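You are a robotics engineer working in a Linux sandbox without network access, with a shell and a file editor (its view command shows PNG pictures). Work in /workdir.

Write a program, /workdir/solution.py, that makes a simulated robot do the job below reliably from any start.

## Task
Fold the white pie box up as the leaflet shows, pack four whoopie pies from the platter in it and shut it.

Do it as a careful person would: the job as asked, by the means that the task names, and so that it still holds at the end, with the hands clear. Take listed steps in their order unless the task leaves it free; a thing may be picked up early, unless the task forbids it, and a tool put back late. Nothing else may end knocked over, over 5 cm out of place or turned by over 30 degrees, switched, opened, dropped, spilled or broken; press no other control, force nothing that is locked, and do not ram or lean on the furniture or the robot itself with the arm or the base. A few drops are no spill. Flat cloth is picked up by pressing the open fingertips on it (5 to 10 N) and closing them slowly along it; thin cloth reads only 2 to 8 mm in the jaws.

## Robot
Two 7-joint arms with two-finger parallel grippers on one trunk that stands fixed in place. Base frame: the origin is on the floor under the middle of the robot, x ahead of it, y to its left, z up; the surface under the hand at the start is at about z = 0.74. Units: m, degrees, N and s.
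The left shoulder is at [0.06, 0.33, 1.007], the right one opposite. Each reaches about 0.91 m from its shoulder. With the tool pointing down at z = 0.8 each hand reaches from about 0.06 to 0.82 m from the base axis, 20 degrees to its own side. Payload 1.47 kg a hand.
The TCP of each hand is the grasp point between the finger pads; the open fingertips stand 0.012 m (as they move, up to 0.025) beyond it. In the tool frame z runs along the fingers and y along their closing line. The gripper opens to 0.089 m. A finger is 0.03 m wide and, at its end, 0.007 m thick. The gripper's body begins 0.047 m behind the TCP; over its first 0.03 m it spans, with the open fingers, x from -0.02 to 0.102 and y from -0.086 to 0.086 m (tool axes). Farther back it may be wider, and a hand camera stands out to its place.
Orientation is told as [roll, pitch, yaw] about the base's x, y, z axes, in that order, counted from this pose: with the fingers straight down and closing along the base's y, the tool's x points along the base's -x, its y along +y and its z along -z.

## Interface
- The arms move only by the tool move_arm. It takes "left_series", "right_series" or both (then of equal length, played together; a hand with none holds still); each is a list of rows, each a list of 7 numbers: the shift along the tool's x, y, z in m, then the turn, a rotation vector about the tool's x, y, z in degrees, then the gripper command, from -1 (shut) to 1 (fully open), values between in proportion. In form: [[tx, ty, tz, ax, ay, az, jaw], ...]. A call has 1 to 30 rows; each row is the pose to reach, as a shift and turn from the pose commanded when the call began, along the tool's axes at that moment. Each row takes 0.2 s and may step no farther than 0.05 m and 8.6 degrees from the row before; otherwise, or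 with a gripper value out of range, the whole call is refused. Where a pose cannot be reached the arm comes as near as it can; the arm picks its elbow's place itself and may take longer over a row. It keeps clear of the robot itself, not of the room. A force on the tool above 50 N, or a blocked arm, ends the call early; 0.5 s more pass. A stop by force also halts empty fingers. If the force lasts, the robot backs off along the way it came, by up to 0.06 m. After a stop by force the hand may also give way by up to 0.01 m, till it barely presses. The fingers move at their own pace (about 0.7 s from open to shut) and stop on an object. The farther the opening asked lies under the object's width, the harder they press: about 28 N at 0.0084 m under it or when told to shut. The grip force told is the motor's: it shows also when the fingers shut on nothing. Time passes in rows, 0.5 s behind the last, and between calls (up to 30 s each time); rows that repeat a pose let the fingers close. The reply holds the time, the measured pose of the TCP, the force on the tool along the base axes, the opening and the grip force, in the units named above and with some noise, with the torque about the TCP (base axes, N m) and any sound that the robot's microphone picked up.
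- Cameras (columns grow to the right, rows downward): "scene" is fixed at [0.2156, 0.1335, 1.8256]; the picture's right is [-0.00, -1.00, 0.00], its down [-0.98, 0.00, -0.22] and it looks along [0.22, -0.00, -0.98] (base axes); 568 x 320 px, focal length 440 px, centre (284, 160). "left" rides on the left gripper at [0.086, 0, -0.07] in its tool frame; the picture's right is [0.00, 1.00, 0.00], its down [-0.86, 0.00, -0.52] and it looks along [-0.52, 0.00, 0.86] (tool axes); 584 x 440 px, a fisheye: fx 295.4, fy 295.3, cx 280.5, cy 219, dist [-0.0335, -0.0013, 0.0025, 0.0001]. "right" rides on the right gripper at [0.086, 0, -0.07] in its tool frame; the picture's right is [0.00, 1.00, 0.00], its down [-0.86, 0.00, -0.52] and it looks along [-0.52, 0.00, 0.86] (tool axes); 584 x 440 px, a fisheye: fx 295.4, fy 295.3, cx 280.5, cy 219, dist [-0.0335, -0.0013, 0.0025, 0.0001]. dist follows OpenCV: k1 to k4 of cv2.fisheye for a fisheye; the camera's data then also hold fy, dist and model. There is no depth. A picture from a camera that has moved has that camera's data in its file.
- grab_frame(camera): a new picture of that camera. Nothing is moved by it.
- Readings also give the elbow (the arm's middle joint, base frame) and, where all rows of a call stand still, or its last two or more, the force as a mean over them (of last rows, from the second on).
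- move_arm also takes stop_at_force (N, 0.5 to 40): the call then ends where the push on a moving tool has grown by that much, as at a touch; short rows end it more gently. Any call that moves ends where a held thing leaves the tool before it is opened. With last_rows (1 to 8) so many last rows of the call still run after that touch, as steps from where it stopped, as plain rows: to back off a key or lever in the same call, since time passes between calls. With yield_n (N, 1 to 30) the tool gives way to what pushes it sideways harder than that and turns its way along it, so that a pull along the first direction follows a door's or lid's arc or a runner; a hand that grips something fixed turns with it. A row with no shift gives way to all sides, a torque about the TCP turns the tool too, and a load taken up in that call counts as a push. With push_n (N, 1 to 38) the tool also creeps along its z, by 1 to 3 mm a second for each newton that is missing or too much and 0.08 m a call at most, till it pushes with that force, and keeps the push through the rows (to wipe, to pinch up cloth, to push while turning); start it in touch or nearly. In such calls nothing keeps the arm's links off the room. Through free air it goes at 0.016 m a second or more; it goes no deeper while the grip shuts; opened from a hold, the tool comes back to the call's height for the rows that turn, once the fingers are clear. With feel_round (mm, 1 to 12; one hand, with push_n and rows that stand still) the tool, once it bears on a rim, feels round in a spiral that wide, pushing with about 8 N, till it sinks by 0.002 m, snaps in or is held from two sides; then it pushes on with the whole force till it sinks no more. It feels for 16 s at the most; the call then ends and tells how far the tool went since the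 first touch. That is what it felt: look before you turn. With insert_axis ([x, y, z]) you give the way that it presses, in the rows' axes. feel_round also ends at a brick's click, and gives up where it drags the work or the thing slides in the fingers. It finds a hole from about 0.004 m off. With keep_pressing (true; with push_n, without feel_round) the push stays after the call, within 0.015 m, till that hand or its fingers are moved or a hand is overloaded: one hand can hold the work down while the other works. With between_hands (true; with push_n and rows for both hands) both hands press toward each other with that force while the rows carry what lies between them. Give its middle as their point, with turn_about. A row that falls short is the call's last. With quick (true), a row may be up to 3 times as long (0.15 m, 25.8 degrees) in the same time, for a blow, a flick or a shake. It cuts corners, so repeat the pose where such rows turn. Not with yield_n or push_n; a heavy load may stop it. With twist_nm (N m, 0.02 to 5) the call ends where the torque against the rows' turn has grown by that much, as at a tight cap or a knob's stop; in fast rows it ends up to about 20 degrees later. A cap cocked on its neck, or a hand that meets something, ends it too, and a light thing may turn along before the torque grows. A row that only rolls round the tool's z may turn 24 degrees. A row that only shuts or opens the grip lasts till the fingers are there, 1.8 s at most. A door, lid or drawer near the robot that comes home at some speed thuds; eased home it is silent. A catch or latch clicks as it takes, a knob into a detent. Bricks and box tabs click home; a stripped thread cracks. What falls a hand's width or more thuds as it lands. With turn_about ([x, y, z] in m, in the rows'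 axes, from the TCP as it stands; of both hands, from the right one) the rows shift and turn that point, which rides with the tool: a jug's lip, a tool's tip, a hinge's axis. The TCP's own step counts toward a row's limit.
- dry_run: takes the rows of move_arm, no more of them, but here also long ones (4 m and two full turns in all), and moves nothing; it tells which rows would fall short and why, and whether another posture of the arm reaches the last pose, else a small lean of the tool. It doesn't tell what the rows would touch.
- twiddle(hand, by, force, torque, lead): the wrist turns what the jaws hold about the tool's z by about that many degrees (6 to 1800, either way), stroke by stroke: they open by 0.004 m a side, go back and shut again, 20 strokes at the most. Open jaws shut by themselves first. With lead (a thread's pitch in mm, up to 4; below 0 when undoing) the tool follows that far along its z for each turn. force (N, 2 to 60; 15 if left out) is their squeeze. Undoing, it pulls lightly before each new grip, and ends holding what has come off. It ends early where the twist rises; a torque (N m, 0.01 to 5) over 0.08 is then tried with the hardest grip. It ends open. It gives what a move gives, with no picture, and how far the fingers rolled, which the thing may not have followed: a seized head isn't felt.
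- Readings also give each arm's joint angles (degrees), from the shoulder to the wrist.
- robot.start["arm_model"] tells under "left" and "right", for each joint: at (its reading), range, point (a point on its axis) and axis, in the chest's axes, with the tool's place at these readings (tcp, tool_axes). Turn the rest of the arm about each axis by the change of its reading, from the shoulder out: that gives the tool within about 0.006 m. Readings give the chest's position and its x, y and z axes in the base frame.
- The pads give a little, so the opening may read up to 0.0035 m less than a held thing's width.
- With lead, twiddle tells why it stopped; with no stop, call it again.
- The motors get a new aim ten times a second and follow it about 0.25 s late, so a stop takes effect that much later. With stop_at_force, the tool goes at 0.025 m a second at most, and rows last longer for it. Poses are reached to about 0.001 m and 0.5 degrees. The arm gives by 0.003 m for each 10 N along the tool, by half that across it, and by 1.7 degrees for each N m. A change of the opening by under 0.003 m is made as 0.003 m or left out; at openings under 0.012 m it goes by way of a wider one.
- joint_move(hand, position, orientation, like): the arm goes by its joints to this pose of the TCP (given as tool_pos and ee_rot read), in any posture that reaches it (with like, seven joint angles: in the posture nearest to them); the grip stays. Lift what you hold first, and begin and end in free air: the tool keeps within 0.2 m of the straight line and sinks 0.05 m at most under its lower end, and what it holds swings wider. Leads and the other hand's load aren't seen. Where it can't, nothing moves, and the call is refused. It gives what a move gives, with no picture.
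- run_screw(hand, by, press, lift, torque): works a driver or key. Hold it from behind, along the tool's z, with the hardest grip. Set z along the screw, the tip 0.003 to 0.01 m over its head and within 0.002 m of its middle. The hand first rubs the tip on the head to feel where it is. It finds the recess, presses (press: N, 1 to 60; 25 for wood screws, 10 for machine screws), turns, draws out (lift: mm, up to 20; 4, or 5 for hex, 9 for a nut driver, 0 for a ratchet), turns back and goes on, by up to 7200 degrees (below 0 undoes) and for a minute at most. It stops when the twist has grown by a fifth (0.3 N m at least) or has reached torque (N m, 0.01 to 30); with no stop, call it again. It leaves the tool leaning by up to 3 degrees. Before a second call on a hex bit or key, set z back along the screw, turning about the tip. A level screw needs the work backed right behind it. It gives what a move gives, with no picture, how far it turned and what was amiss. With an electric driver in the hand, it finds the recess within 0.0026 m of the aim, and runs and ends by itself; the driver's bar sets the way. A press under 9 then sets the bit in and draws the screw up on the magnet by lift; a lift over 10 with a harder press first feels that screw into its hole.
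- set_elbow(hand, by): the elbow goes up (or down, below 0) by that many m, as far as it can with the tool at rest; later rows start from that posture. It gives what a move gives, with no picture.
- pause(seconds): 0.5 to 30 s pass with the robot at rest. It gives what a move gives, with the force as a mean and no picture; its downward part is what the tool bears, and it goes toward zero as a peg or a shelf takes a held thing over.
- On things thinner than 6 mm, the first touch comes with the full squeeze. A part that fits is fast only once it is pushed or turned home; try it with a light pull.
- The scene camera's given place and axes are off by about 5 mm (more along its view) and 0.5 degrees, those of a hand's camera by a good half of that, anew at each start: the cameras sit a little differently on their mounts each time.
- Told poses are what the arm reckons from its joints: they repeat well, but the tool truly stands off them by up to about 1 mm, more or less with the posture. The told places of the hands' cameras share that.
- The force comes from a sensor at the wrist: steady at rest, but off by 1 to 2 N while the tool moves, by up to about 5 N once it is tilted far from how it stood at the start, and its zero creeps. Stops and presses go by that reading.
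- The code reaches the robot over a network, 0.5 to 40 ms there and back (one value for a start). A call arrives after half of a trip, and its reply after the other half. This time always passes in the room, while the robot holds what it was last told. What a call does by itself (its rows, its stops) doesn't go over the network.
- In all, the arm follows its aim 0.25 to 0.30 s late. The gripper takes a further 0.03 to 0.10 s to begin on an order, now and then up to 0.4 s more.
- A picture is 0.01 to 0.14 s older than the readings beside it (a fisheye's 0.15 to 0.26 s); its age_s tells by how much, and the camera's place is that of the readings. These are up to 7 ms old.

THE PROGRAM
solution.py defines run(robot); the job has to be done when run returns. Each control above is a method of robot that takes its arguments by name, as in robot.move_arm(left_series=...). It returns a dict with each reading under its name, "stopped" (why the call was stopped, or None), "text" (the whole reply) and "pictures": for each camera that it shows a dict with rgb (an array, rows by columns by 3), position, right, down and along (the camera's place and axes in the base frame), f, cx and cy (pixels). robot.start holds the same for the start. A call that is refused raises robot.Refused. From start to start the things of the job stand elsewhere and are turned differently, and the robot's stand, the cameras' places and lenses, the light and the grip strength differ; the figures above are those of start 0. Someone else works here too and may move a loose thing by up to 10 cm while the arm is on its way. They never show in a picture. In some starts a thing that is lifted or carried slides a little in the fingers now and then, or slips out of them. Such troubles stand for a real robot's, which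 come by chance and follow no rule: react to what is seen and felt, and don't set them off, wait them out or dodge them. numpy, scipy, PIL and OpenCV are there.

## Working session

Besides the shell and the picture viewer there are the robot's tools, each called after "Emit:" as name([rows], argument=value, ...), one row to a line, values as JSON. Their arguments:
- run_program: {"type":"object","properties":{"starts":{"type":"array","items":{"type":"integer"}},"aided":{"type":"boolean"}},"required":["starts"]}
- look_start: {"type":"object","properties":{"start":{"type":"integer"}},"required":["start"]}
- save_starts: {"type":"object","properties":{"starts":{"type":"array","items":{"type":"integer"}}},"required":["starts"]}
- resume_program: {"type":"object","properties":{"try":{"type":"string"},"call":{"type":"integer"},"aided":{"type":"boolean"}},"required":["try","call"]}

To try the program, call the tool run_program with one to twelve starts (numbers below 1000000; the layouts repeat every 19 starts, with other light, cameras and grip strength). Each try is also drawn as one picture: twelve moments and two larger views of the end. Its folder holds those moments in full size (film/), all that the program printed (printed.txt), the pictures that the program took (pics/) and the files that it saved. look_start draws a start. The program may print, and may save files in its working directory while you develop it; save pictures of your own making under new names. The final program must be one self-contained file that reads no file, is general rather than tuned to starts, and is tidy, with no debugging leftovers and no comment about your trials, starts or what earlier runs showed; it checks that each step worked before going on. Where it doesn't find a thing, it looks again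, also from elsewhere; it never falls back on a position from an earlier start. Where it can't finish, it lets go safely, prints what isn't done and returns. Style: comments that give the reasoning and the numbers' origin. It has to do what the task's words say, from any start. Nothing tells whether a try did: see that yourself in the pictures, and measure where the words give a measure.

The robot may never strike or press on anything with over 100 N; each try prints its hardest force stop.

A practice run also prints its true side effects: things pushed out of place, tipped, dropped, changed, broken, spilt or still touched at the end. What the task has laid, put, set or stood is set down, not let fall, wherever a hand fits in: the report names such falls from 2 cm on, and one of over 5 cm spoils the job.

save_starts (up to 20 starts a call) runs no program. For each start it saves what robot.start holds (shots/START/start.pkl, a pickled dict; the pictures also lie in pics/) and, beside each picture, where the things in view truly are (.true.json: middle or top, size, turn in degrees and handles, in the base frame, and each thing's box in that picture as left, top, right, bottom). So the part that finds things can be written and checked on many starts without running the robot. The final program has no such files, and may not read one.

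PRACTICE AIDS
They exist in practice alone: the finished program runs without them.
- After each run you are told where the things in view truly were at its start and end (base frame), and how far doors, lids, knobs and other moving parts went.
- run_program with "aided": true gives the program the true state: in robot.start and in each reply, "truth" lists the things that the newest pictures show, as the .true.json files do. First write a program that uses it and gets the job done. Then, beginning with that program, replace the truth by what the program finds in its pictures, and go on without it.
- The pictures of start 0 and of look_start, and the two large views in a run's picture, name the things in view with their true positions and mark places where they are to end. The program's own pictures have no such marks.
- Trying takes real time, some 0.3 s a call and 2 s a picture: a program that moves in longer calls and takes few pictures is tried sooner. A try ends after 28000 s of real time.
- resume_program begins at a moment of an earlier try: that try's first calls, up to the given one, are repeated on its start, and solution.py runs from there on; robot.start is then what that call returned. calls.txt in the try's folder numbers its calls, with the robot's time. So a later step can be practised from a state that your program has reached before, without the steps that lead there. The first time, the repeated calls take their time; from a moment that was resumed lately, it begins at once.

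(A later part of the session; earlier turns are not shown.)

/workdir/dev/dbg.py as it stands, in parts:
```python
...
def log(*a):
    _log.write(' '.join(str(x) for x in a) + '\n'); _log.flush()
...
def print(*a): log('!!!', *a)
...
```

```bash
cd /workdir; cat runs/060_start52/printed.txt | head -30; for d in runs/060_* runs/05[3-9]_*; do echo $d; grep -E "land:802|slide_blank:1025" $d/log.txt | cut -c1-170; done; ls runs | wc -l; ls runs/*/log.txt | wc -l
```

```text
runs/060_start52
     #15 t22 slide_blank:1025<make_room:1010 | l [  0.3 210.3   3.5] F[-0.3  0.3  0.2] w0.0 g22.3 j7 -125 e1303 
     #16 t24 slide_blank:1025<make_room:1010 | r [   0.4 -124.9    6.1] F[ 0.1 -0.2  0.3] w0.0 g22.1 j7 -126 e1169 
     #26 t36 land:802<raise_side:1061 | r [-168.7   -0.2    3.4] F[-0.  -0.4  0.6] w40.0 g0.1 j7 -104 e1193 
     #35 t47 land:802<raise_side:1061 | r [-168.5   -0.1    3.4] F[-0.1 -0.1  0.3] w40.3 g0.0 j7 -104 e1192 
     #44 t56 land:802<raise_side:1061 | r [-167.9    0.1    3.3] F[-0.  -0.2  0.6] w40.0 g0.1 j7 -103 e1191 
     #56 t75 land:802<raise_side:1061 | r [-168.3   -0.3    3.5] F[ 0.1 -0.2  0.7] w40.0 g0.0 j7 -111 e1195 
     #65 t84 land:802<raise_side:1061 | r [-168.1    0.6    3.4] F[ 0.3 -0.4  0.6] w40.0 g0.1 j7 -111 e1195 
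runs/060_start53
     #15 t20 slide_blank:1025<make_room:1010 | l [ -0.1 210.2   2.8] F[ 0.  -0.2  0.6] w0.0 g22.0 j7 -159 e1295 
     #16 t22 slide_blank:1025<make_room:1010 | r [  -0.1 -124.9    3.1] F[0.2 0.2 0.5] w0.0 g21.8 j7 -90 e1242 
     #26 t34 land:802<raise_side:1061 | r [-168.1    0.4    0.6] F[ 0.  -0.1  0.7] w39.6 g0.2 j7 -95 e1201 
     #48 t77 land:802<raise_side:1061 | l [167.9  -0.   -0.2] F[-0.1  0.2  0.6] w40.4 g0.0 j7 -171 e1246 
     #90 t159 land:802<raise_front:1096 | r [   0.6 -231.3    0.5] F[-0.1 -0.   0.6] w39.6 g0.0 j7 -44 e1263 
     #188 t316 land:802<lift_lid:1202 | l [ -1.5 399.2  -0.1] F[ 0.5 -0.   0.2] w40.0 g0.1 j7 60 e1280 
     #232 t391 land:802<lid_laid_down:1245 | l [-155.6  243.4    0.2] F[ 0.6 -0.2  1. ] w39.6 g0.1 j7 -6 e1293 
     #258 t440 land:802<lid_laid_down:1245 | l [155.5 246.1   1.3] F[0.1 0.1 0.5] w40.0 g0.1 j7 -158 e1186 
     #286 t491 land:802<lid_laid_down:1245 | l [  0.8 398.7  -0.2] F[0.4 0.1 0.4] w40.4 g0.1 j7 62 e1280 
runs/060_start54
     #15 t21 slide_blank:1025<make_room:1010 | l [  0.2 210.    3. ] F[-0.   0.2  0.5] w0.0 g22.1 j7 -144 e1296 
     #16 t23 slide_blank:1025<make_room:1010 | r [   0.3 -125.     2.7] F[0.2 0.2 0.4] w0.0 g22.2 j7 -104 e1248 
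     #26 t35 slide_blank:1025<make_room:1010 | l [  0.6 209.9   3.1] F[-0.3 -0.1  0.3] w0.0 g22.0 j7 -152 e1299 
     #27 t37 slide_blank:1025<make_room:1010 | r [   0.  -125.1    2.5] F[0.3 0.3 0.2] w0.0 g22.0 j7 -100 e1229 
     #37 t48 land:802<raise_side:1061 | r [-168.     0.3   -0.3] F[0.3 0.3 0.5] w40.3 g0.1 j7 -98 e1205 
     #59 t91 land:802<raise_side:1061 | l [167.7   0.1   0.1] F[-0.2  0.6  0.1] w40.0 g0.3 j7 -173 e1255 
     #101 t173 land:802<raise_front:1096 | r [  -0.9 -230.5   -0.3] F[-0.2 -0.2  0.3] w40.3 g0.5 j7 -48 e1259 
     #241 t395 land:802<lift_lid:1202 | l [ -0.4 397.4   0.2] F[-0.4  0.5  0.1] w40.3 g0.1 j7 70 e1284 
     #287 t477 land:802<lid_laid_down:1245 | l [-156.2  245.4    0.4] F[-0.9  0.4  0.6] w39.5 g0.2 j7 8 e1289 
     #324 t539 land:802<lid_laid_down:1245 | l [155.2 245.3   1. ] F[-0.8  0.4  0.3] w40.0 g0.0 j7 -155 e1211 
     #352 t590 land:802<lid_laid_down:1245 | l [ -0.2 399.2   0. ] F[-0.6  0.5  0.3] w39.5 g0.1 j7 66 e1291 
runs/060_start55
     #15 t22 slide_blank:1025<make_room:1010 | l [  0.4 209.9   2.8] F[-0.1 -0.5  0.8] w0.0 g20.3 j7 -160 e1261 
     #16 t23 slide_blank:1025<make_room:1010 | r [  -0.3 -125.2    2.6] F[0.1 0.1 0.8] w0.0 g20.0 j7 -97 e1148 
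     #26 t35 land:802<raise_side:1061 | r [-168.2   -0.8   -0.1] F[-0.2 -0.   0.7] w39.6 g0.1 j7 -97 e1158 
     #48 t78 slide_blank:1025<make_room:1010 | l [  0.1 209.8   2.7] F[ 0.2 -0.1  0.3] w0.0 g20.1 j7 -159 e1265 
     #49 t80 slide_blank:1025<make_room:1010 | r [   0.6 -124.2    2.7] F[0.1 0.1 0.8] w0.0 g20.2 j7 -93 e1189 
     #59 t94 land:802<raise_side:1061 | l [168.   -0.1  -0.2] F[0.1 0.  0.8] w39.6 g0.0 j7 -171 e1229 
     #101 t175 land:802<raise_front:1096 | r [   0.3 -230.     0.4] F[-0.4 -0.3  0.7] w39.6 g0.1 j7 -48 e1247 
     #205 t346 land:802<lift_lid:1202 | l [  0.8 399.4  -0.1] F[-0.1  0.1  0.5] w39.6 g0.2 j7 66 e1266 
     #250 t426 land:802<lid_laid_down:1245 | l [-156.9  246.    -0. ] F[ 0.2 -0.3  0.3] w40.3 g0.4 j7 1 e1304 
     #276 t477 land:802<lid_laid_down:1245 | l [155.1 244.6  -0.2] F[-0.7  0.   1. ] w39.6 g0.1 j7 -167 e1193 
     #304 t534 land:802<lid_laid_down:1245 | l [  0.7 399.6  -0.1] F[-0.4  0.5  0.5] w39.6 g0.1 j7 65 e1266 
runs/053_start39
runs/054_start39
runs/055_start39
runs/056_start39
runs/057_start39
runs/058_start39
runs/059_start39
     #7 t307 land:802<lift_lid:1200 | l [ -0.4 398.    0.1] F[-0.5 -0.3  0.2] w40.3 g0.0 j7 67 e1281 
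     #53 t387 land:802<lid_laid_down:1243 | l [-156.2  244.6    0.3] F[-0.5  0.1  0. ] w39.9 g0.0 j7 -1 e1297 
     #79 t435 land:802<lid_laid_down:1243 | l [155.7 244.7   0.1] F[-0.3  0.2  0.1] w39.9 g0.5 j7 -146 e1072 
     #107 t487 land:802<lid_laid_down:1243 | l [  0.4 399.8   0.1] F[-0.3  0.4  0.1] w39.9 g0.1 j7 66 e1280 
109
91
```

```bash
cd /workdir; ls runs/*/log.txt | tail -70 | tr '\n' ' '; grep -n "" runs/060_start54/log.txt | grep -n -B12 -A12 "met nothing" | cut -c1-260
```

```text
runs/027_start0/log.txt runs/029_start0/log.txt runs/030_start0/log.txt runs/031_start0/log.txt runs/032_start0/log.txt runs/033_start0/log.txt runs/034_start0/log.txt runs/035_start17/log.txt runs/035_start2/log.txt runs/035_start9/log.txt runs/036_start12/log.txt runs/036_start2/log.txt runs/036_start3/log.txt runs/036_start5/log.txt runs/036_start7/log.txt runs/036_start9/log.txt runs/037_start1/log.txt runs/037_start10/log.txt runs/037_start11/log.txt runs/037_start13/log.txt runs/037_start3/log.txt runs/037_start4/log.txt runs/037_start6/log.txt runs/037_start8/log.txt runs/038_start4/log.txt runs/039_start4/log.txt runs/040_start4/log.txt runs/041_start4/log.txt runs/042_start0/log.txt runs/042_start14/log.txt runs/042_start15/log.txt runs/042_start16/log.txt runs/042_start17/log.txt runs/042_start18/log.txt runs/042_start20/log.txt runs/042_start22/log.txt runs/042_start23/log.txt runs/042_start30/log.txt runs/047_start21/log.txt runs/047_start24/log.txt runs/047_start25/log.txt runs/047_start26/log.txt runs/047_start28/log.txt runs/047_start31/log.txt runs/047_start34/log.txt runs/047_start35/log.txt runs/047_start37/log.txt runs/048_start35/log.txt runs/049_start35/log.txt runs/050_start27/log.txt runs/050_start29/log.txt runs/050_start32/log.txt runs/050_start33/log.txt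 runs/050_start36/log.txt runs/050_start38/log.txt runs/051_start27/log.txt runs/051_start39/log.txt runs/051_start40/log.txt runs/051_start41/log.txt runs/053_start39/log.txt runs/054_start39/log.txt runs/055_start39/log.txt runs/056_start39/log.txt runs/057_start39/log.txt runs/058_start39/log.txt runs/059_start39/log.txt runs/060_start52/log.txt runs/060_start53/log.txt runs/060_start54/log.txt runs/060_start55/log.txt 118-118:     #144 t245 squeeze:1126<roll_front:1161 | l [92.1 36.1 23.1] F[0.3 2.9 3.7] w3.1 g25.1 j7 -138 e1280 | r [ -0.7 -87.8  10.6] F[-0.6 -2.9 -3. ] w19.5 g23.4 j7 -106 e1193 {'inner wall': 87.5, 'wall top': 80.0}
119-119:     #145 t246 squeeze:1126<roll_front:1161 | l [91.7 35.8 23.5] F[0.1 2.6 4.3] w3.1 g25.0 j7 -138 e1280 | r [ -0.6 -89.4  12.4] F[-0.2 -2.4 -4.4] w17.2 g17.3 j7 -107 e1194 {'inner wall': 95.2, 'wall top': 75.2, 'Z': 745.0}
120-120:     #146 t248 squeeze:1126<roll_front:1161 | l [92.1 35.6 24.4] F[0.2 2.4 6.3] w3.1 g24.6 j7 -138 e1280 | r [ -1.2 -91.6  14.8] F[-0.  -2.4 -7. ] w11.2 g23.8 j7 -107 e1195 {'inner wall': 107.9, 'front wall': 89.7, 'wall top': 69.8, 'far side': 91.7, '
121-121:     #147 t249 squeeze:1126<roll_front:1165 | l [92.1 36.4 22.9] F[1.2 2.8 3.6] w2.9 g25.0 j7 -138 e1280 | r [ -0.7 -92.2  11.9] F[-1.1 -3.  -3. ] w9.1 g18.9 j7 -106 e1191 {'inner wall': 110.2, 'Z': 746.0}
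122-122:     #148 t250 squeeze:1126<roll_front:1165 | l [92.3 36.7 22.4] F[1.5 2.7 2.6] w3.1 g24.9 j7 -138 e1280 | r [ -0.2 -92.   10.1] F[-1.7 -3.1 -0.8] w9.1 g18.8 j7 -105 e1191 {'Y': 250.0, 'Z': 744.0}
123-123:     #149 t252 squeeze:1126<roll_front:1165 | l [92.4 36.8 22.5] F[1.6 3.1 2.2] w3.1 g25.0 j7 -138 e1280 | r [  0.  -91.7   9.7] F[-1.9 -3.3  1.5] w9.1 g18.8 j7 -105 e1191 
124-124:     #150 t253 roll_front:1169<carry_out:1460 | l [92.1 35.6 22.7] F[0.6 1.7 2.8] w3.1 g25.3 j7 -138 e1280 | r [  0.  -92.5   7.7] F[-0.1 -0.4  0.2] w40.3 g0.0 j7 -106 e1190 {'Y': 248.0}
125-125:     #151 t255 unpinch:1002<roll_front:1172 | l [91.7 35.  21.9] F[0.1 0.2 0.8] w35.9 g0.1 j7 -138 e1280 {'inner wall': 75.6, 'front wall': 86.6, 'wall top': 65.3, 'far side': 88.0, 'Y': 235.0, 'Z': 741.0}
126-126:     #152 t257 roll_front:1173<carry_out:1460 | l [ 60.5 120.8 140.1] F[-0.2  0.3 -0.2] w35.9 g0.1 j7 -87 e1303 | r [ -0.8 -93.4  79.6] F[ 0.4  0.1 -0.6] w40.0 g1.3 j7 -109 e1217 {'inner wall': 81.4, 'wall top': 59.4, 'back wall': 2.3, 'Y': 230.0, 'Z':
127-127:     #153 t259 lock_front:1180<roll_front:1174 | r [ -0.5 -91.5  78.9] F[ 0.2 -0.2  0. ] w15.1 g27.9 j7 -108 e1217 {'front wall': 89.2, 'inner wall': 99.5, 'wall top': 72.8, 'back wall': 0.2, 'Y': 244.0, 'Z': 796.0}
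128-128:     #154 t260 lock_front:1181<roll_front:1174 | r [ -0.4 -91.9  62.8] F[ 0.3  0.2 -0.2] w14.8 g27.9 j7 -108 e1212 {'back wall': 1.9, 'Z': 780.0}
129-129:     #155 t262 lock_front:1182<roll_front:1174 | r [ -0.2 -91.9  47.5] F[ 0.3  0.1 -0.1] w14.3 g27.2 j7 -107 e1206 {'inner wall': 101.1, 'Z': 766.0}
130:130:!!! While trying to roll the front wall over the ears: the fingertips met nothing.
131-131:     #156 t263 let_go:977<carry_out:1463 | r [ -0.4 -91.8  49.3] F[ 0.2 -0.3  0.7] w36.4 g0.1 j7 -107 e1207 {'wall top': 52.7, 'inner wall': 64.1, 'front wall': 76.0, 'near front ear': 88.2, 'back wall': -0.0, 'Y': 248.0, 'Z': 741.0}
132-132:   jm 159 right t268 [  54.   22.    4.   82.   -2.   76. -122.] elbow 1.2599 err [-0.5  0.1  0.7]
133-133:#162 LOOK q 0.99 [378.6 249.1   3.3] err [-0.7  0.3  0.1] {'front wall': (53, 52.2), 'wall top': (54, 52.3), 'inner wall': (58, 59.9), 'near side': (84, 84.1), 'near front ear': (86, 83.2), 'far side': (83, None), 'far front ear': (88, 82.9)} clicks 0 
134-134:== roll_front call 162
135-135:     #163 t270 roll_front:1129<carry_out:1460 | l [ 10.7 178.7 254.4] F[-0.2  0.3  0. ] w88.4 g0.0 j7 -94 e1282 {'inner wall': 59.9, 'near front ear': 83.2, 'front wall': 52.2, 'far front ear': 82.9, 'near side': 84.1}
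136-136:     #164 t272 roll_front:1131<carry_out:1460 | l [ 96.7  35.1 100.1] F[ 0.   0.3 -0.1] w44.5 g0.0 j7 -124 e1298 {'far side': 84.1}
137-137:   confirm q 1.00 [ 1.3 -1.7  0.4]
138-138:     #166 t273 roll_front:1133<carry_out:1460 | l [96.4 35.1 22.1] F[-0.  -0.1  0.1] w44.5 g0.1 j7 -139 e1276 
139-139:     #167 t274 pinch:991<roll_front:1134 | l [91.9 35.  22.4] F[-0.2 -0.1 -0.3] w20.3 g0.0 j7 -139 e1279 
140-140:     #168 t276 pinch:992<roll_front:1134 | l [91.9 35.2 22.7] F[-0.   0.1 -0.2] w2.9 g25.2 j7 -139 e1279 {'far side': 90.1, 'far front ear': 87.4}
141-141:     #169 t279 roll_front:1139<carry_out:1460 | l [91.8 35.3 22.5] F[-0.  -0.7  2.4] w2.9 g24.9 j7 -139 e1279 | r [   0.5 -182.    66. ] F[0.7 0.2 1.1] w0.0 g22.4 j7 -140 e1248 
142-142:     #170 t281 roll_front:1140<carry_out:1460 | l [91.8 35.4 22.5] F[-0.6  0.8  3.6] w2.9 g24.8 j7 -139 e1279 | r [  -0.2 -112.9   94.5] F[0.3 0.3 0.8] w0.0 g22.7 j7 -132 e1247 
```

View /workdir/runs/060_start52/film.png

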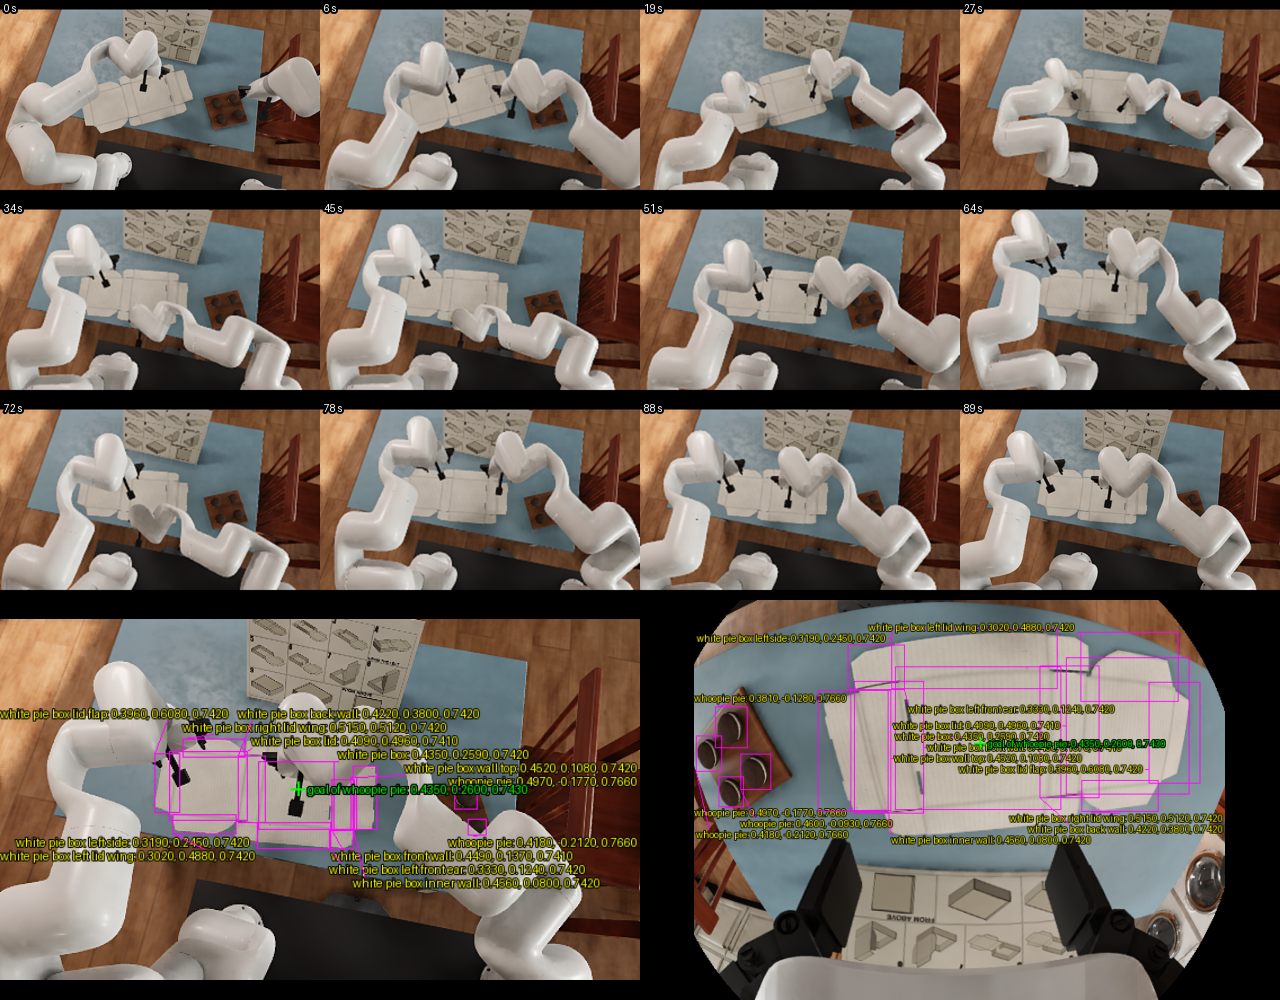

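```bash
cd /workdir; ls runs/060_start52/pics | head -40; python - <<'E'
import re,glob,collections
# all touch heights on record: (run, hand, height)
for f in sorted(glob.glob('runs/*/log.txt')):
    out=[]
    for l in open(f):
        m=re.search(r'#\d+ t\d+ (slide_blank|land|approach|stroke|prepare)\S* \| ([lr]) \[\s*(\S+)\s+(\S+)\s+([^\s\]]+)\s*\] F\[([^\]]*)\] w(\S+) g\S+ j7 \S+ e\S+ *(\{.*)?$',l)
        if m and float(m[5])<7 : out.append('%s%.1f'%(m[2] if m[1]!='slide_blank' else m[2].upper(),float(m[5])))
    if out: print(f.split('/')[1],' '.join(out[:14]))
E
```

```text
000_left.json
000_left.png
000_right.json
000_right.png
000_scene.json
000_scene.png
006_left.json
006_left.png
007_right.json
007_right.png
012_left.json
012_left.png
013_right.json
013_right.png
016_left.json
016_left.png
025_left.json
025_left.png
026_right.json
026_right.png
029_right.json
029_right.png
036_left.json
036_left.png
037_right.json
037_right.png
039_right.json
039_right.png
047_left.json
047_left.png
048_right.json
048_right.png
050_right.json
050_right.png
062_left.json
062_left.png
063_right.json
063_right.png
066_right.json
066_right.png
036_start12 L3.1 R3.6 r1.2 l0.4 r1.0 l0.3 l0.3 l0.6 l0.4 l0.1 l0.3
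036_start2 L3.1 R3.5 r0.7 l0.7 r0.4 l0.3 l0.4 l0.5
036_start3 L3.1 R3.1 r0.5 l0.1 r0.5
036_start5 L2.9 R3.8 r1.0 l0.1 r1.0 l0.2 l0.1 l0.5
036_start7 L3.5 R3.5 r0.9 l0.6 r1.0 l0.3 l0.4 l0.7 l1.0 l-0.1
036_start9 L3.1 R2.9 r0.3 l0.3 r0.3 l0.5 l1.4 l2.5 l0.2 l0.3 l0.4
037_start1 L2.9 R3.2 r0.5 l0.4 r0.6 l0.5 l0.4 l0.4
037_start10 L3.3 R4.2 r2.1 l0.5 r1.6 l0.7 l0.4 l0.3
037_start11 L3.1 R2.8 r-0.1 l0.3 r0.1 l0.2 l-0.0 l0.2
037_start13 L3.1 R3.0 r0.3 l0.0 r0.3 l0.1 l0.2 l0.0
037_start3 L3.2 R3.1 r0.4 l0.0 r0.1 l0.6 l0.1 l0.3
037_start4 L3.3 R3.1 r0.0 L3.2 R2.8 l0.4 r0.3 l0.2 l0.5 l0.6
037_start6 L3.1 R3.1 r0.5 l0.3 r0.5 l0.2 l0.3 l0.3
037_start8 L3.1 R2.6 r-0.2 l0.4 r0.1 l0.2 l0.6 l0.4
042_start0 r0.3 l-0.4 r0.1 l-0.1 l0.1 l-0.2
042_start14 L3.4 R2.4 r-0.3 l0.3 L3.2 R2.6 r-0.4 l0.5 l0.4 l0.5
042_start15 L3.5 R3.8 r0.9 l1.0 r1.0 l0.4 l0.0 l0.8
042_start16 L2.8 R3.2 r0.6 l-0.0 r0.5
042_start17 L3.6 R2.9 r0.2 l0.7 r0.2 l0.3 l0.6 l0.7
042_start18 L3.2 R3.2
042_start20 L3.3 R3.3 r0.5 l0.4 r0.6 l0.5 l0.5 l0.6
042_start22 L2.9 R3.2 r0.3 l0.4 r0.2 l0.4 l0.5 l0.4
042_start23 L3.5 R3.0 r0.5 L3.6 R2.9 l0.9 r0.4 l0.8 l0.8 l0.7
042_start30 L3.4 R2.8 r0.1 l0.8 r0.4 l0.3 l0.7 l0.8
047_start21 L3.1 R4.0 r1.6 l0.7 r1.2 l0.3 l0.4 l0.2
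047_start24 L3.3 R3.3 r0.7 l0.3 r0.9 l0.5 l0.3 l0.5
047_start25 L3.3 R3.8 r1.1 l0.6 r1.0 l0.6 l0.5 l0.4
047_start26 L3.1 R2.9 r0.3 l0.4 r0.2 l0.5 l0.4 l0.2
047_start28 L3.2 R2.9 r0.1 l0.5 r0.2 l0.4 l0.5 l0.5
047_start31 L2.8 R3.1 r0.4 l0.3 r0.4 l-0.2 l0.1 l0.1
047_start34 L3.4 R2.9 r0.0 l0.5 r0.3 l0.3 l-0.2 l0.3
047_start35 L3.1 R3.2 r0.1 l0.3 r0.3 l0.1 l0.4 l0.1
047_start37 L3.0 R3.2 L3.3 R2.9 r0.5 l0.6 r0.6 l0.5 l0.2 l0.5
050_start27 L3.5 R3.1 r0.3 l1.0 r0.3 l0.6 l0.9 l6.3 l0.8 l0.7
050_start29 L3.6 R3.3 r0.7 l1.0 r0.5 l0.9 l1.0 l0.8
050_start32 L3.1 R3.3 r0.5 l0.2 r0.8 l0.2 l0.5 l0.1
050_start33 L3.3 R4.0 r0.5 l0.2 r0.9 l0.6 l0.8 l0.3
050_start36 L3.1 R3.3 L2.8 R3.3 r0.6 l0.1 r0.5 l0.2 l-0.1 l0.4
050_start38 r0.8 l0.6 r0.4 l0.2 l0.1 l0.1
051_start27 L3.5 R3.1 r0.2 l0.8 r0.6 l0.7 l1.1 l0.7
051_start39 L3.1 R3.2 r0.2 l0.3 r0.4 l0.4 l0.3 l0.4
051_start40 L3.3 R2.5 r-0.4 l0.4 r-0.2 l0.4 l0.0 l0.5
051_start41 L3.1 R3.2 r0.4 l0.3 r0.2 l0.4 l0.5 l0.4
053_start39 l0.4
055_start39 l0.3
059_start39 l0.1 l0.3 l0.1 l0.1
060_start52 L3.5 R6.1 r3.4 r3.4 r3.3 r3.5 r3.4
060_start53 L2.8 R3.1 r0.6 l-0.2 r0.5 l-0.1 l0.2 l1.3 l-0.2
060_start54 L3.0 R2.7 L3.1 R2.5 r-0.3 l0.1 r-0.3 l0.2 l0.4 l1.0 l0.0
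060_start55 L2.8 R2.6 r-0.1 L2.7 R2.7 l-0.2 r0.4 l-0.1 l-0.0 l-0.2 l-0.1
```

```bash
cd /workdir; python - <<'E'
import re,glob,collections
for f in sorted(glob.glob('runs/0[3-6]*/log.txt')):
    T=open(f).read().split('\n')
    idx=[i for i,l in enumerate(T) if l.startswith('== roll_front')]
    for i in idx:
        j=i+1
        while j<len(T) and 'LOOK' not in T[j] and not T[j].startswith('END'): j+=1
        seg=T[i:j+1]
        sq=[re.findall(r'\| r \[[^\]]*\] F\[[^\]]*\] w(\S+)',l) for l in seg if 'squeeze' in l]
        sq=[s[0] for s in sq if s]
        lk=[l for l in seg if 'lock' in l]
        cl=re.search(r'clicks (\d+)',seg[-1])
        print(f.split('/')[1],' '.join(sq),'| lock rows',len(lk),'clicks',cl and cl[1],[l[:90] for l in seg if l.startswith('!!!')])
E
sed -n 100,128p runs/060_start54/log.txt | cut -c1-330
```

```text
035_start17 24.0 21.9 19.6 18.0 12.1 10.4 9.2 9.2 | lock rows 0 clicks 2 []
035_start9 24.4 24.4 22.4 20.5 18.7 18.7 18.5 12.3 | lock rows 0 clicks None []
036_start12 25.2 24.4 22.5 19.5 17.6 14.1 9.7 9.2 | lock rows 0 clicks 2 []
036_start2 24.3 24.0 21.6 19.7 17.5 10.8 9.2 9.2 | lock rows 0 clicks 2 []
036_start3 24.8 19.2 16.8 11.2 9.2 9.2 9.2 | lock rows 0 clicks 2 []
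036_start5 25.2 24.4 21.8 20.7 18.9 18.9 18.5 18.5 14.1 11.1 10.7 10.7 10.7 | lock rows 0 clicks 2 []
036_start7 23.2 20.0 18.3 11.6 9.6 9.6 9.3 | lock rows 0 clicks 2 []
036_start9 23.5 21.6 19.6 18.0 11.2 9.2 9.2 9.2 | lock rows 0 clicks 2 []
037_start1 24.8 24.8 22.4 20.8 16.0 9.6 9.6 9.6 | lock rows 0 clicks 2 []
037_start10 22.7 22.1 19.3 11.5 9.5 9.2 9.2 | lock rows 0 clicks 2 []
037_start11 24.8 24.5 22.4 19.9 16.4 15.7 15.0 14.7 10.9 9.1 9.1 9.1 | lock rows 0 clicks 2 []
037_start13 24.4 23.9 22.3 20.5 19.1 18.9 18.9 18.4 11.3 9.7 9.7 9.7 | lock rows 0 clicks 2 []
037_start3 24.1 20.4 17.9 11.2 9.2 9.2 9.2 | lock rows 0 clicks 2 []
037_start4  | lock rows 0 clicks 0 ['!!! While trying to roll the front wall over the ears: the box does not seem to be where i']
037_start4 24.5 24.5 22.3 20.5 19.2 18.9 18.9 13.3 10.9 9.3 9.3 9.3 | lock rows 0 clicks 2 []
037_start6 24.5 22.9 20.8 16.7 14.3 13.9 9.3 9.3 | lock rows 0 clicks 2 []
037_start8 24.8 24.1 22.7 20.3 19.2 19.2 18.9 18.9 14.3 11.9 10.9 9.1 9.1 | lock rows 0 clicks 2 []
042_start0 24.6 20.3 10.9 9.7 9.7 9.4 | lock rows 0 clicks 2 []
042_start14 23.6 21.6 19.2 17.6 11.2 9.2 9.2 9.2 | lock rows 0 clicks 2 []
042_start15 24.8 20.8 11.2 9.2 9.2 9.2 | lock rows 0 clicks 2 []
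042_start16 24.8 24.1 21.8 19.6 18.1 17.8 17.8 9.6 | lock rows 0 clicks 2 []
042_start17 24.0 23.6 23.6 22.4 20.4 20.1 19.6 19.6 15.6 14.5 12.8 9.2 9.2 9.2 | lock rows 0 clicks 2 []
042_start20 22.1 19.1 10.9 9.2 9.2 9.2 | lock rows 0 clicks 2 []
042_start22 24.8 21.7 18.9 17.1 11.2 9.1 9.1 9.1 | lock rows 0 clicks 2 []
042_start23 24.5 24.0 22.3 20.4 16.8 16.1 15.6 15.1 10.1 9.1 9.1 9.1 | lock rows 0 clicks 2 []
042_start30 24.5 21.7 19.5 18.0 12.1 9.6 9.6 9.6 | lock rows 0 clicks 2 []
047_start21 22.9 19.1 11.3 9.3 9.3 9.3 | lock rows 0 clicks 2 []
047_start24 24.4 24.1 22.7 21.2 20.0 13.7 9.6 9.2 | lock rows 0 clicks 2 []
047_start25 22.0 19.8 17.9 11.8 10.3 9.5 9.1 | lock rows 0 clicks 2 []
047_start26 24.5 23.9 21.7 19.2 16.7 13.6 12.4 9.3 | lock rows 0 clicks 2 []
047_start28 23.2 21.7 19.8 17.5 11.8 9.1 9.1 9.1 | lock rows 0 clicks 2 []
047_start31 24.4 22.0 19.1 18.0 11.7 9.2 9.2 9.2 | lock rows 0 clicks 2 []
047_start34 21.8 19.6 18.1 11.1 9.6 9.6 9.6 | lock rows 0 clicks 2 []
047_start35 22.3 19.6 18.0 11.5 9.2 9.2 9.2 | lock rows 0 clicks 2 []
047_start37 24.0 22.0 16.8 11.6 9.2 9.2 9.2 | lock rows 0 clicks 2 []
047_start37 10.0 9.6 9.6 9.6 | lock rows 0 clicks 2 []
050_start27 24.5 23.9 22.3 20.5 18.3 18.0 17.7 11.5 9.9 9.3 9.3 9.3 | lock rows 7 clicks 2 []
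050_start29 23.9 22.1 19.5 17.7 11.2 9.1 9.1 9.1 | lock rows 7 clicks 2 []
050_start32 24.2 21.5 19.9 18.3 17.2 16.8 16.8 9.4 | lock rows 7 clicks 2 []
050_start33 24.8 24.1 20.6 14.3 11.9 9.1 9.1 9.1 | lock rows 7 clicks 2 []
050_start36 24.8 24.4 22.0 19.6 17.9 17.5 17.5 17.2 11.2 9.2 9.2 9.2 | lock rows 7 clicks 2 []
050_start38 25.0 24.6 19.9 18.3 11.7 9.4 9.4 9.4 | lock rows 7 clicks 2 []
051_start27 24.5 23.9 22.0 19.5 17.7 17.7 17.0 16.7 10.9 9.3 9.3 9.3 | lock rows 7 clicks 2 []
051_start39 24.5 22.7 21.7 19.2 17.8 17.5 11.9 9.1 | lock rows 7 clicks 2 []
051_start40 23.6 22.3 20.1 18.3 12.1 9.6 9.6 9.3 | lock rows 7 clicks 2 []
051_start41 24.4 22.4 20.0 18.1 11.2 9.7 9.7 9.7 | lock rows 7 clicks 2 []
060_start53 24.8 24.0 21.6 18.7 16.8 16.3 16.1 9.2 | lock rows 7 clicks 2 []
060_start54 24.4 22.4 19.5 17.2 11.2 9.1 9.1 9.1 | lock rows 3 clicks 0 ['!!! While trying to roll the front wall over the ears: the fingertips met nothing.']
060_start54 10.4 9.1 9.1 9.1 | lock rows 7 clicks 2 []
060_start55 24.7 24.5 22.3 20.4 16.1 15.6 15.1 14.9 10.8 9.6 9.6 9.1 | lock rows 7 clicks 2 []
     #128 t223 roll_front:1150<carry_out:1460 | l [91.3 35.2 22.5] F[0.1 0.8 2.9] w2.9 g25.0 j7 -138 e1280 | r [  -0.  -143.9   59.9] F[0.7 0.3 1.5] w61.9 g0.1 j7 -122 e1173 {'front wall': 56.4}
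     #129 t225 roll_front:1150<carry_out:1460 | l [91.2 35.1 22.4] F[0.  0.1 2.9] w2.9 g25.0 j7 -138 e1280 | r [   0.6 -127.5   61.7] F[ 0.9 -0.2  1.6] w61.9 g0.4 j7 -120 e1173 {'wall top': 47.6, 'front wall': 65.7, 'near front ear': 83.6}
     #130 t226 roll_front:1150<carry_out:1460 | l [91.2 35.1 22.4] F[-0.2  0.3  2.9] w2.9 g24.7 j7 -138 e1280 | r [   0.6 -111.7   61.5] F[ 0.5 -0.2  1.5] w61.9 g0.1 j7 -119 e1173 {'wall top': 49.9, 'front wall': 74.5, 'far front ear': 88.8, 'near front ear': 85.8}
     #131 t227 roll_front:1150<carry_out:1460 | l [91.2 35.4 22.4] F[-1.   1.   5.1] w2.9 g25.6 j7 -138 e1280 | r [  0.8 -95.8  56.6] F[ 1.2 -0.3  1.7] w61.9 g0.0 j7 -118 e1172 {'wall top': 55.4, 'front wall': 82.4, 'near front ear': 89.2, 'near side': 79.0}
     #132 t228 roll_front:1150<carry_out:1460 | l [91.1 35.4 22.4] F[-0.4  0.3  3.1] w2.9 g24.8 j7 -138 e1280 | r [  0.7 -83.8  49. ] F[ 0.6 -0.1  2.8] w62.4 g0.5 j7 -118 e1181 {'wall top': 61.9, 'inner wall': 4.8, 'front wall': 90.0, 'near front ear': 102.7, 'near side': 80.8}
     #133 t230 roll_front:1153<carry_out:1460 | l [91.1 35.4 22.4] F[-0.4  0.5  3.1] w2.9 g24.7 j7 -138 e1280 | r [  0.9 -76.3  35.9] F[ 1.  -1.9  4.4] w56.7 g1.0 j7 -115 e1189 {'wall top': 82.4, 'inner wall': 9.0, 'near front ear': 106.7, 'near side': 88.4}
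     #134 t231 roll_front:1153<carry_out:1460 | l [91.1 35.4 22.4] F[-0.3  0.6  3. ] w2.9 g25.5 j7 -138 e1280 | r [  0.9 -75.9  31. ] F[ 0.5 -1.6  6.5] w53.3 g1.8 j7 -114 e1195 {'wall top': 90.1, 'inner wall': 11.1, 'near front ear': 104.2, 'near side': 91.5}
   >> 135 ['stopped in row 3 (right hand): the held thing left the tool; the commanded pose is now the measured one']
     #135 t233 roll_front:1153<carry_out:1460 | l [91.1 36.1 22.6] F[-0.1  1.3  2.7] w2.9 g24.7 j7 -138 e1280 | r [  1.1 -77.8  23.6] F[-0.2 -2.   6.6] w46.3 g0.8 j7 -112 e1200 {'wall top': 87.3, 'inner wall': 33.9, 'near front ear': 91.5, 'near side': 89.0}
     #136 t234 roll_front:1153<carry_out:1460 | l [91.3 35.9 22.6] F[-1.8  1.4  3.2] w2.9 g25.2 j7 -138 e1280 | r [  0.2 -77.8  23.8] F[1.7 0.4 2.9] w46.3 g1.4 j7 -111 e1200 
     #137 t235 roll_front:1153<carry_out:1460 | l [91.5 35.7 22.6] F[-1.4  1.3  3.1] w2.9 g25.1 j7 -138 e1280 | r [ -0.2 -79.9  19.8] F[0.8 0.5 2.5] w37.7 g0.5 j7 -109 e1203 {'wall top': 95.7, 'inner wall': 39.0, 'front wall': 88.1, 'near front ear': 89.9}
   >> 138 ['stopped in row 3 (right hand): the held thing left the tool; the commanded pose is now the measured one']
     #138 t237 roll_front:1153<carry_out:1460 | l [91.7 34.9 22.4] F[-0.7  1.4  2.8] w2.9 g24.5 j7 -138 e1280 | r [ -0.  -84.1  16.8] F[0.7 0.1 2.5] w29.9 g1.7 j7 -108 e1202 {'inner wall': 51.3}
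     #139 t238 roll_front:1153<carry_out:1460 | l [91.7 35.  22.4] F[-0.6 -0.2 -0.2] w2.9 g24.9 j7 -138 e1280 | r [  0.2 -83.9  17. ] F[ 0.2 -0.3  1.3] w30.4 g1.6 j7 -108 e1202 
     #140 t239 roll_front:1155<carry_out:1460 | l [92.1 35.1 22.4] F[-0.3 -0.2  2.3] w2.9 g24.9 j7 -138 e1280 | r [  0.1 -83.9   7.1] F[-0.1 -0.4  1.8] w30.4 g2.0 j7 -106 e1192 {'inner wall': 57.3}
     #141 t241 roll_front:1156<carry_out:1460 | l [92.2 35.3 22.4] F[-0.   0.6  2.4] w2.9 g24.6 j7 -138 e1280 | r [  0.2 -85.7   7. ] F[0.2 0.1 0.2] w25.2 g7.4 j7 -106 e1191 {'inner wall': 63.8}
     #142 t242 squeeze:1126<roll_front:1161 | l [92.3 35.6 22.4] F[1.  1.3 2.2] w2.9 g24.9 j7 -138 e1280 | r [  0.3 -85.9   7. ] F[-1.2 -3.3  1.3] w24.4 g24.3 j7 -106 e1191 {'inner wall': 68.8, 'wall top': 92.4}
     #143 t243 squeeze:1126<roll_front:1161 | l [92.2 36.2 22.6] F[0.9 2.4 2.7] w2.9 g25.1 j7 -138 e1280 | r [ -0.3 -86.4   8.2] F[-1.  -3.4 -0.9] w22.4 g25.1 j7 -106 e1192 {'inner wall': 77.1, 'wall top': 86.8, 'Z': 743.0}
     #144 t245 squeeze:1126<roll_front:1161 | l [92.1 36.1 23.1] F[0.3 2.9 3.7] w3.1 g25.1 j7 -138 e1280 | r [ -0.7 -87.8  10.6] F[-0.6 -2.9 -3. ] w19.5 g23.4 j7 -106 e1193 {'inner wall': 87.5, 'wall top': 80.0}
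     #145 t246 squeeze:1126<roll_front:1161 | l [91.7 35.8 23.5] F[0.1 2.6 4.3] w3.1 g25.0 j7 -138 e1280 | r [ -0.6 -89.4  12.4] F[-0.2 -2.4 -4.4] w17.2 g17.3 j7 -107 e1194 {'inner wall': 95.2, 'wall top': 75.2, 'Z': 745.0}
     #146 t248 squeeze:1126<roll_front:1161 | l [92.1 35.6 24.4] F[0.2 2.4 6.3] w3.1 g24.6 j7 -138 e1280 | r [ -1.2 -91.6  14.8] F[-0.  -2.4 -7. ] w11.2 g23.8 j7 -107 e1195 {'inner wall': 107.9, 'front wall': 89.7, 'wall top': 69.8, 'far side': 91.7, 'Z': 748.0}
     #147 t249 squeeze:1126<roll_front:1165 | l [92.1 36.4 22.9] F[1.2 2.8 3.6] w2.9 g25.0 j7 -138 e1280 | r [ -0.7 -92.2  11.9] F[-1.1 -3.  -3. ] w9.1 g18.9 j7 -106 e1191 {'inner wall': 110.2, 'Z': 746.0}
     #148 t250 squeeze:1126<roll_front:1165 | l [92.3 36.7 22.4] F[1.5 2.7 2.6] w3.1 g24.9 j7 -138 e1280 | r [ -0.2 -92.   10.1] F[-1.7 -3.1 -0.8] w9.1 g18.8 j7 -105 e1191 {'Y': 250.0, 'Z': 744.0}
     #149 t252 squeeze:1126<roll_front:1165 | l [92.4 36.8 22.5] F[1.6 3.1 2.2] w3.1 g25.0 j7 -138 e1280 | r [  0.  -91.7   9.7] F[-1.9 -3.3  1.5] w9.1 g18.8 j7 -105 e1191 
     #150 t253 roll_front:1169<carry_out:1460 | l [92.1 35.6 22.7] F[0.6 1.7 2.8] w3.1 g25.3 j7 -138 e1280 | r [  0.  -92.5   7.7] F[-0.1 -0.4  0.2] w40.3 g0.0 j7 -106 e1190 {'Y': 248.0}
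     #151 t255 unpinch:1002<roll_front:1172 | l [91.7 35.  21.9] F[0.1 0.2 0.8] w35.9 g0.1 j7 -138 e1280 {'inner wall': 75.6, 'front wall': 86.6, 'wall top': 65.3, 'far side': 88.0, 'Y': 235.0, 'Z': 741.0}
     #152 t257 roll_front:1173<carry_out:1460 | l [ 60.5 120.8 140.1] F[-0.2  0.3 -0.2] w35.9 g0.1 j7 -87 e1303 | r [ -0.8 -93.4  79.6] F[ 0.4  0.1 -0.6] w40.0 g1.3 j7 -109 e1217 {'inner wall': 81.4, 'wall top': 59.4, 'back wall': 2.3, 'Y': 230.0, 'Z': 793.0}
     #153 t259 lock_front:1180<roll_front:1174 | r [ -0.5 -91.5  78.9] F[ 0.2 -0.2  0. ] w15.1 g27.9 j7 -108 e1217 {'front wall': 89.2, 'inner wall': 99.5, 'wall top': 72.8, 'back wall': 0.2, 'Y': 244.0, 'Z': 796.0}
     #154 t260 lock_front:1181<roll_front:1174 | r [ -0.4 -91.9  62.8] F[ 0.3  0.2 -0.2] w14.8 g27.9 j7 -108 e1212 {'back wall': 1.9, 'Z': 780.0}
```

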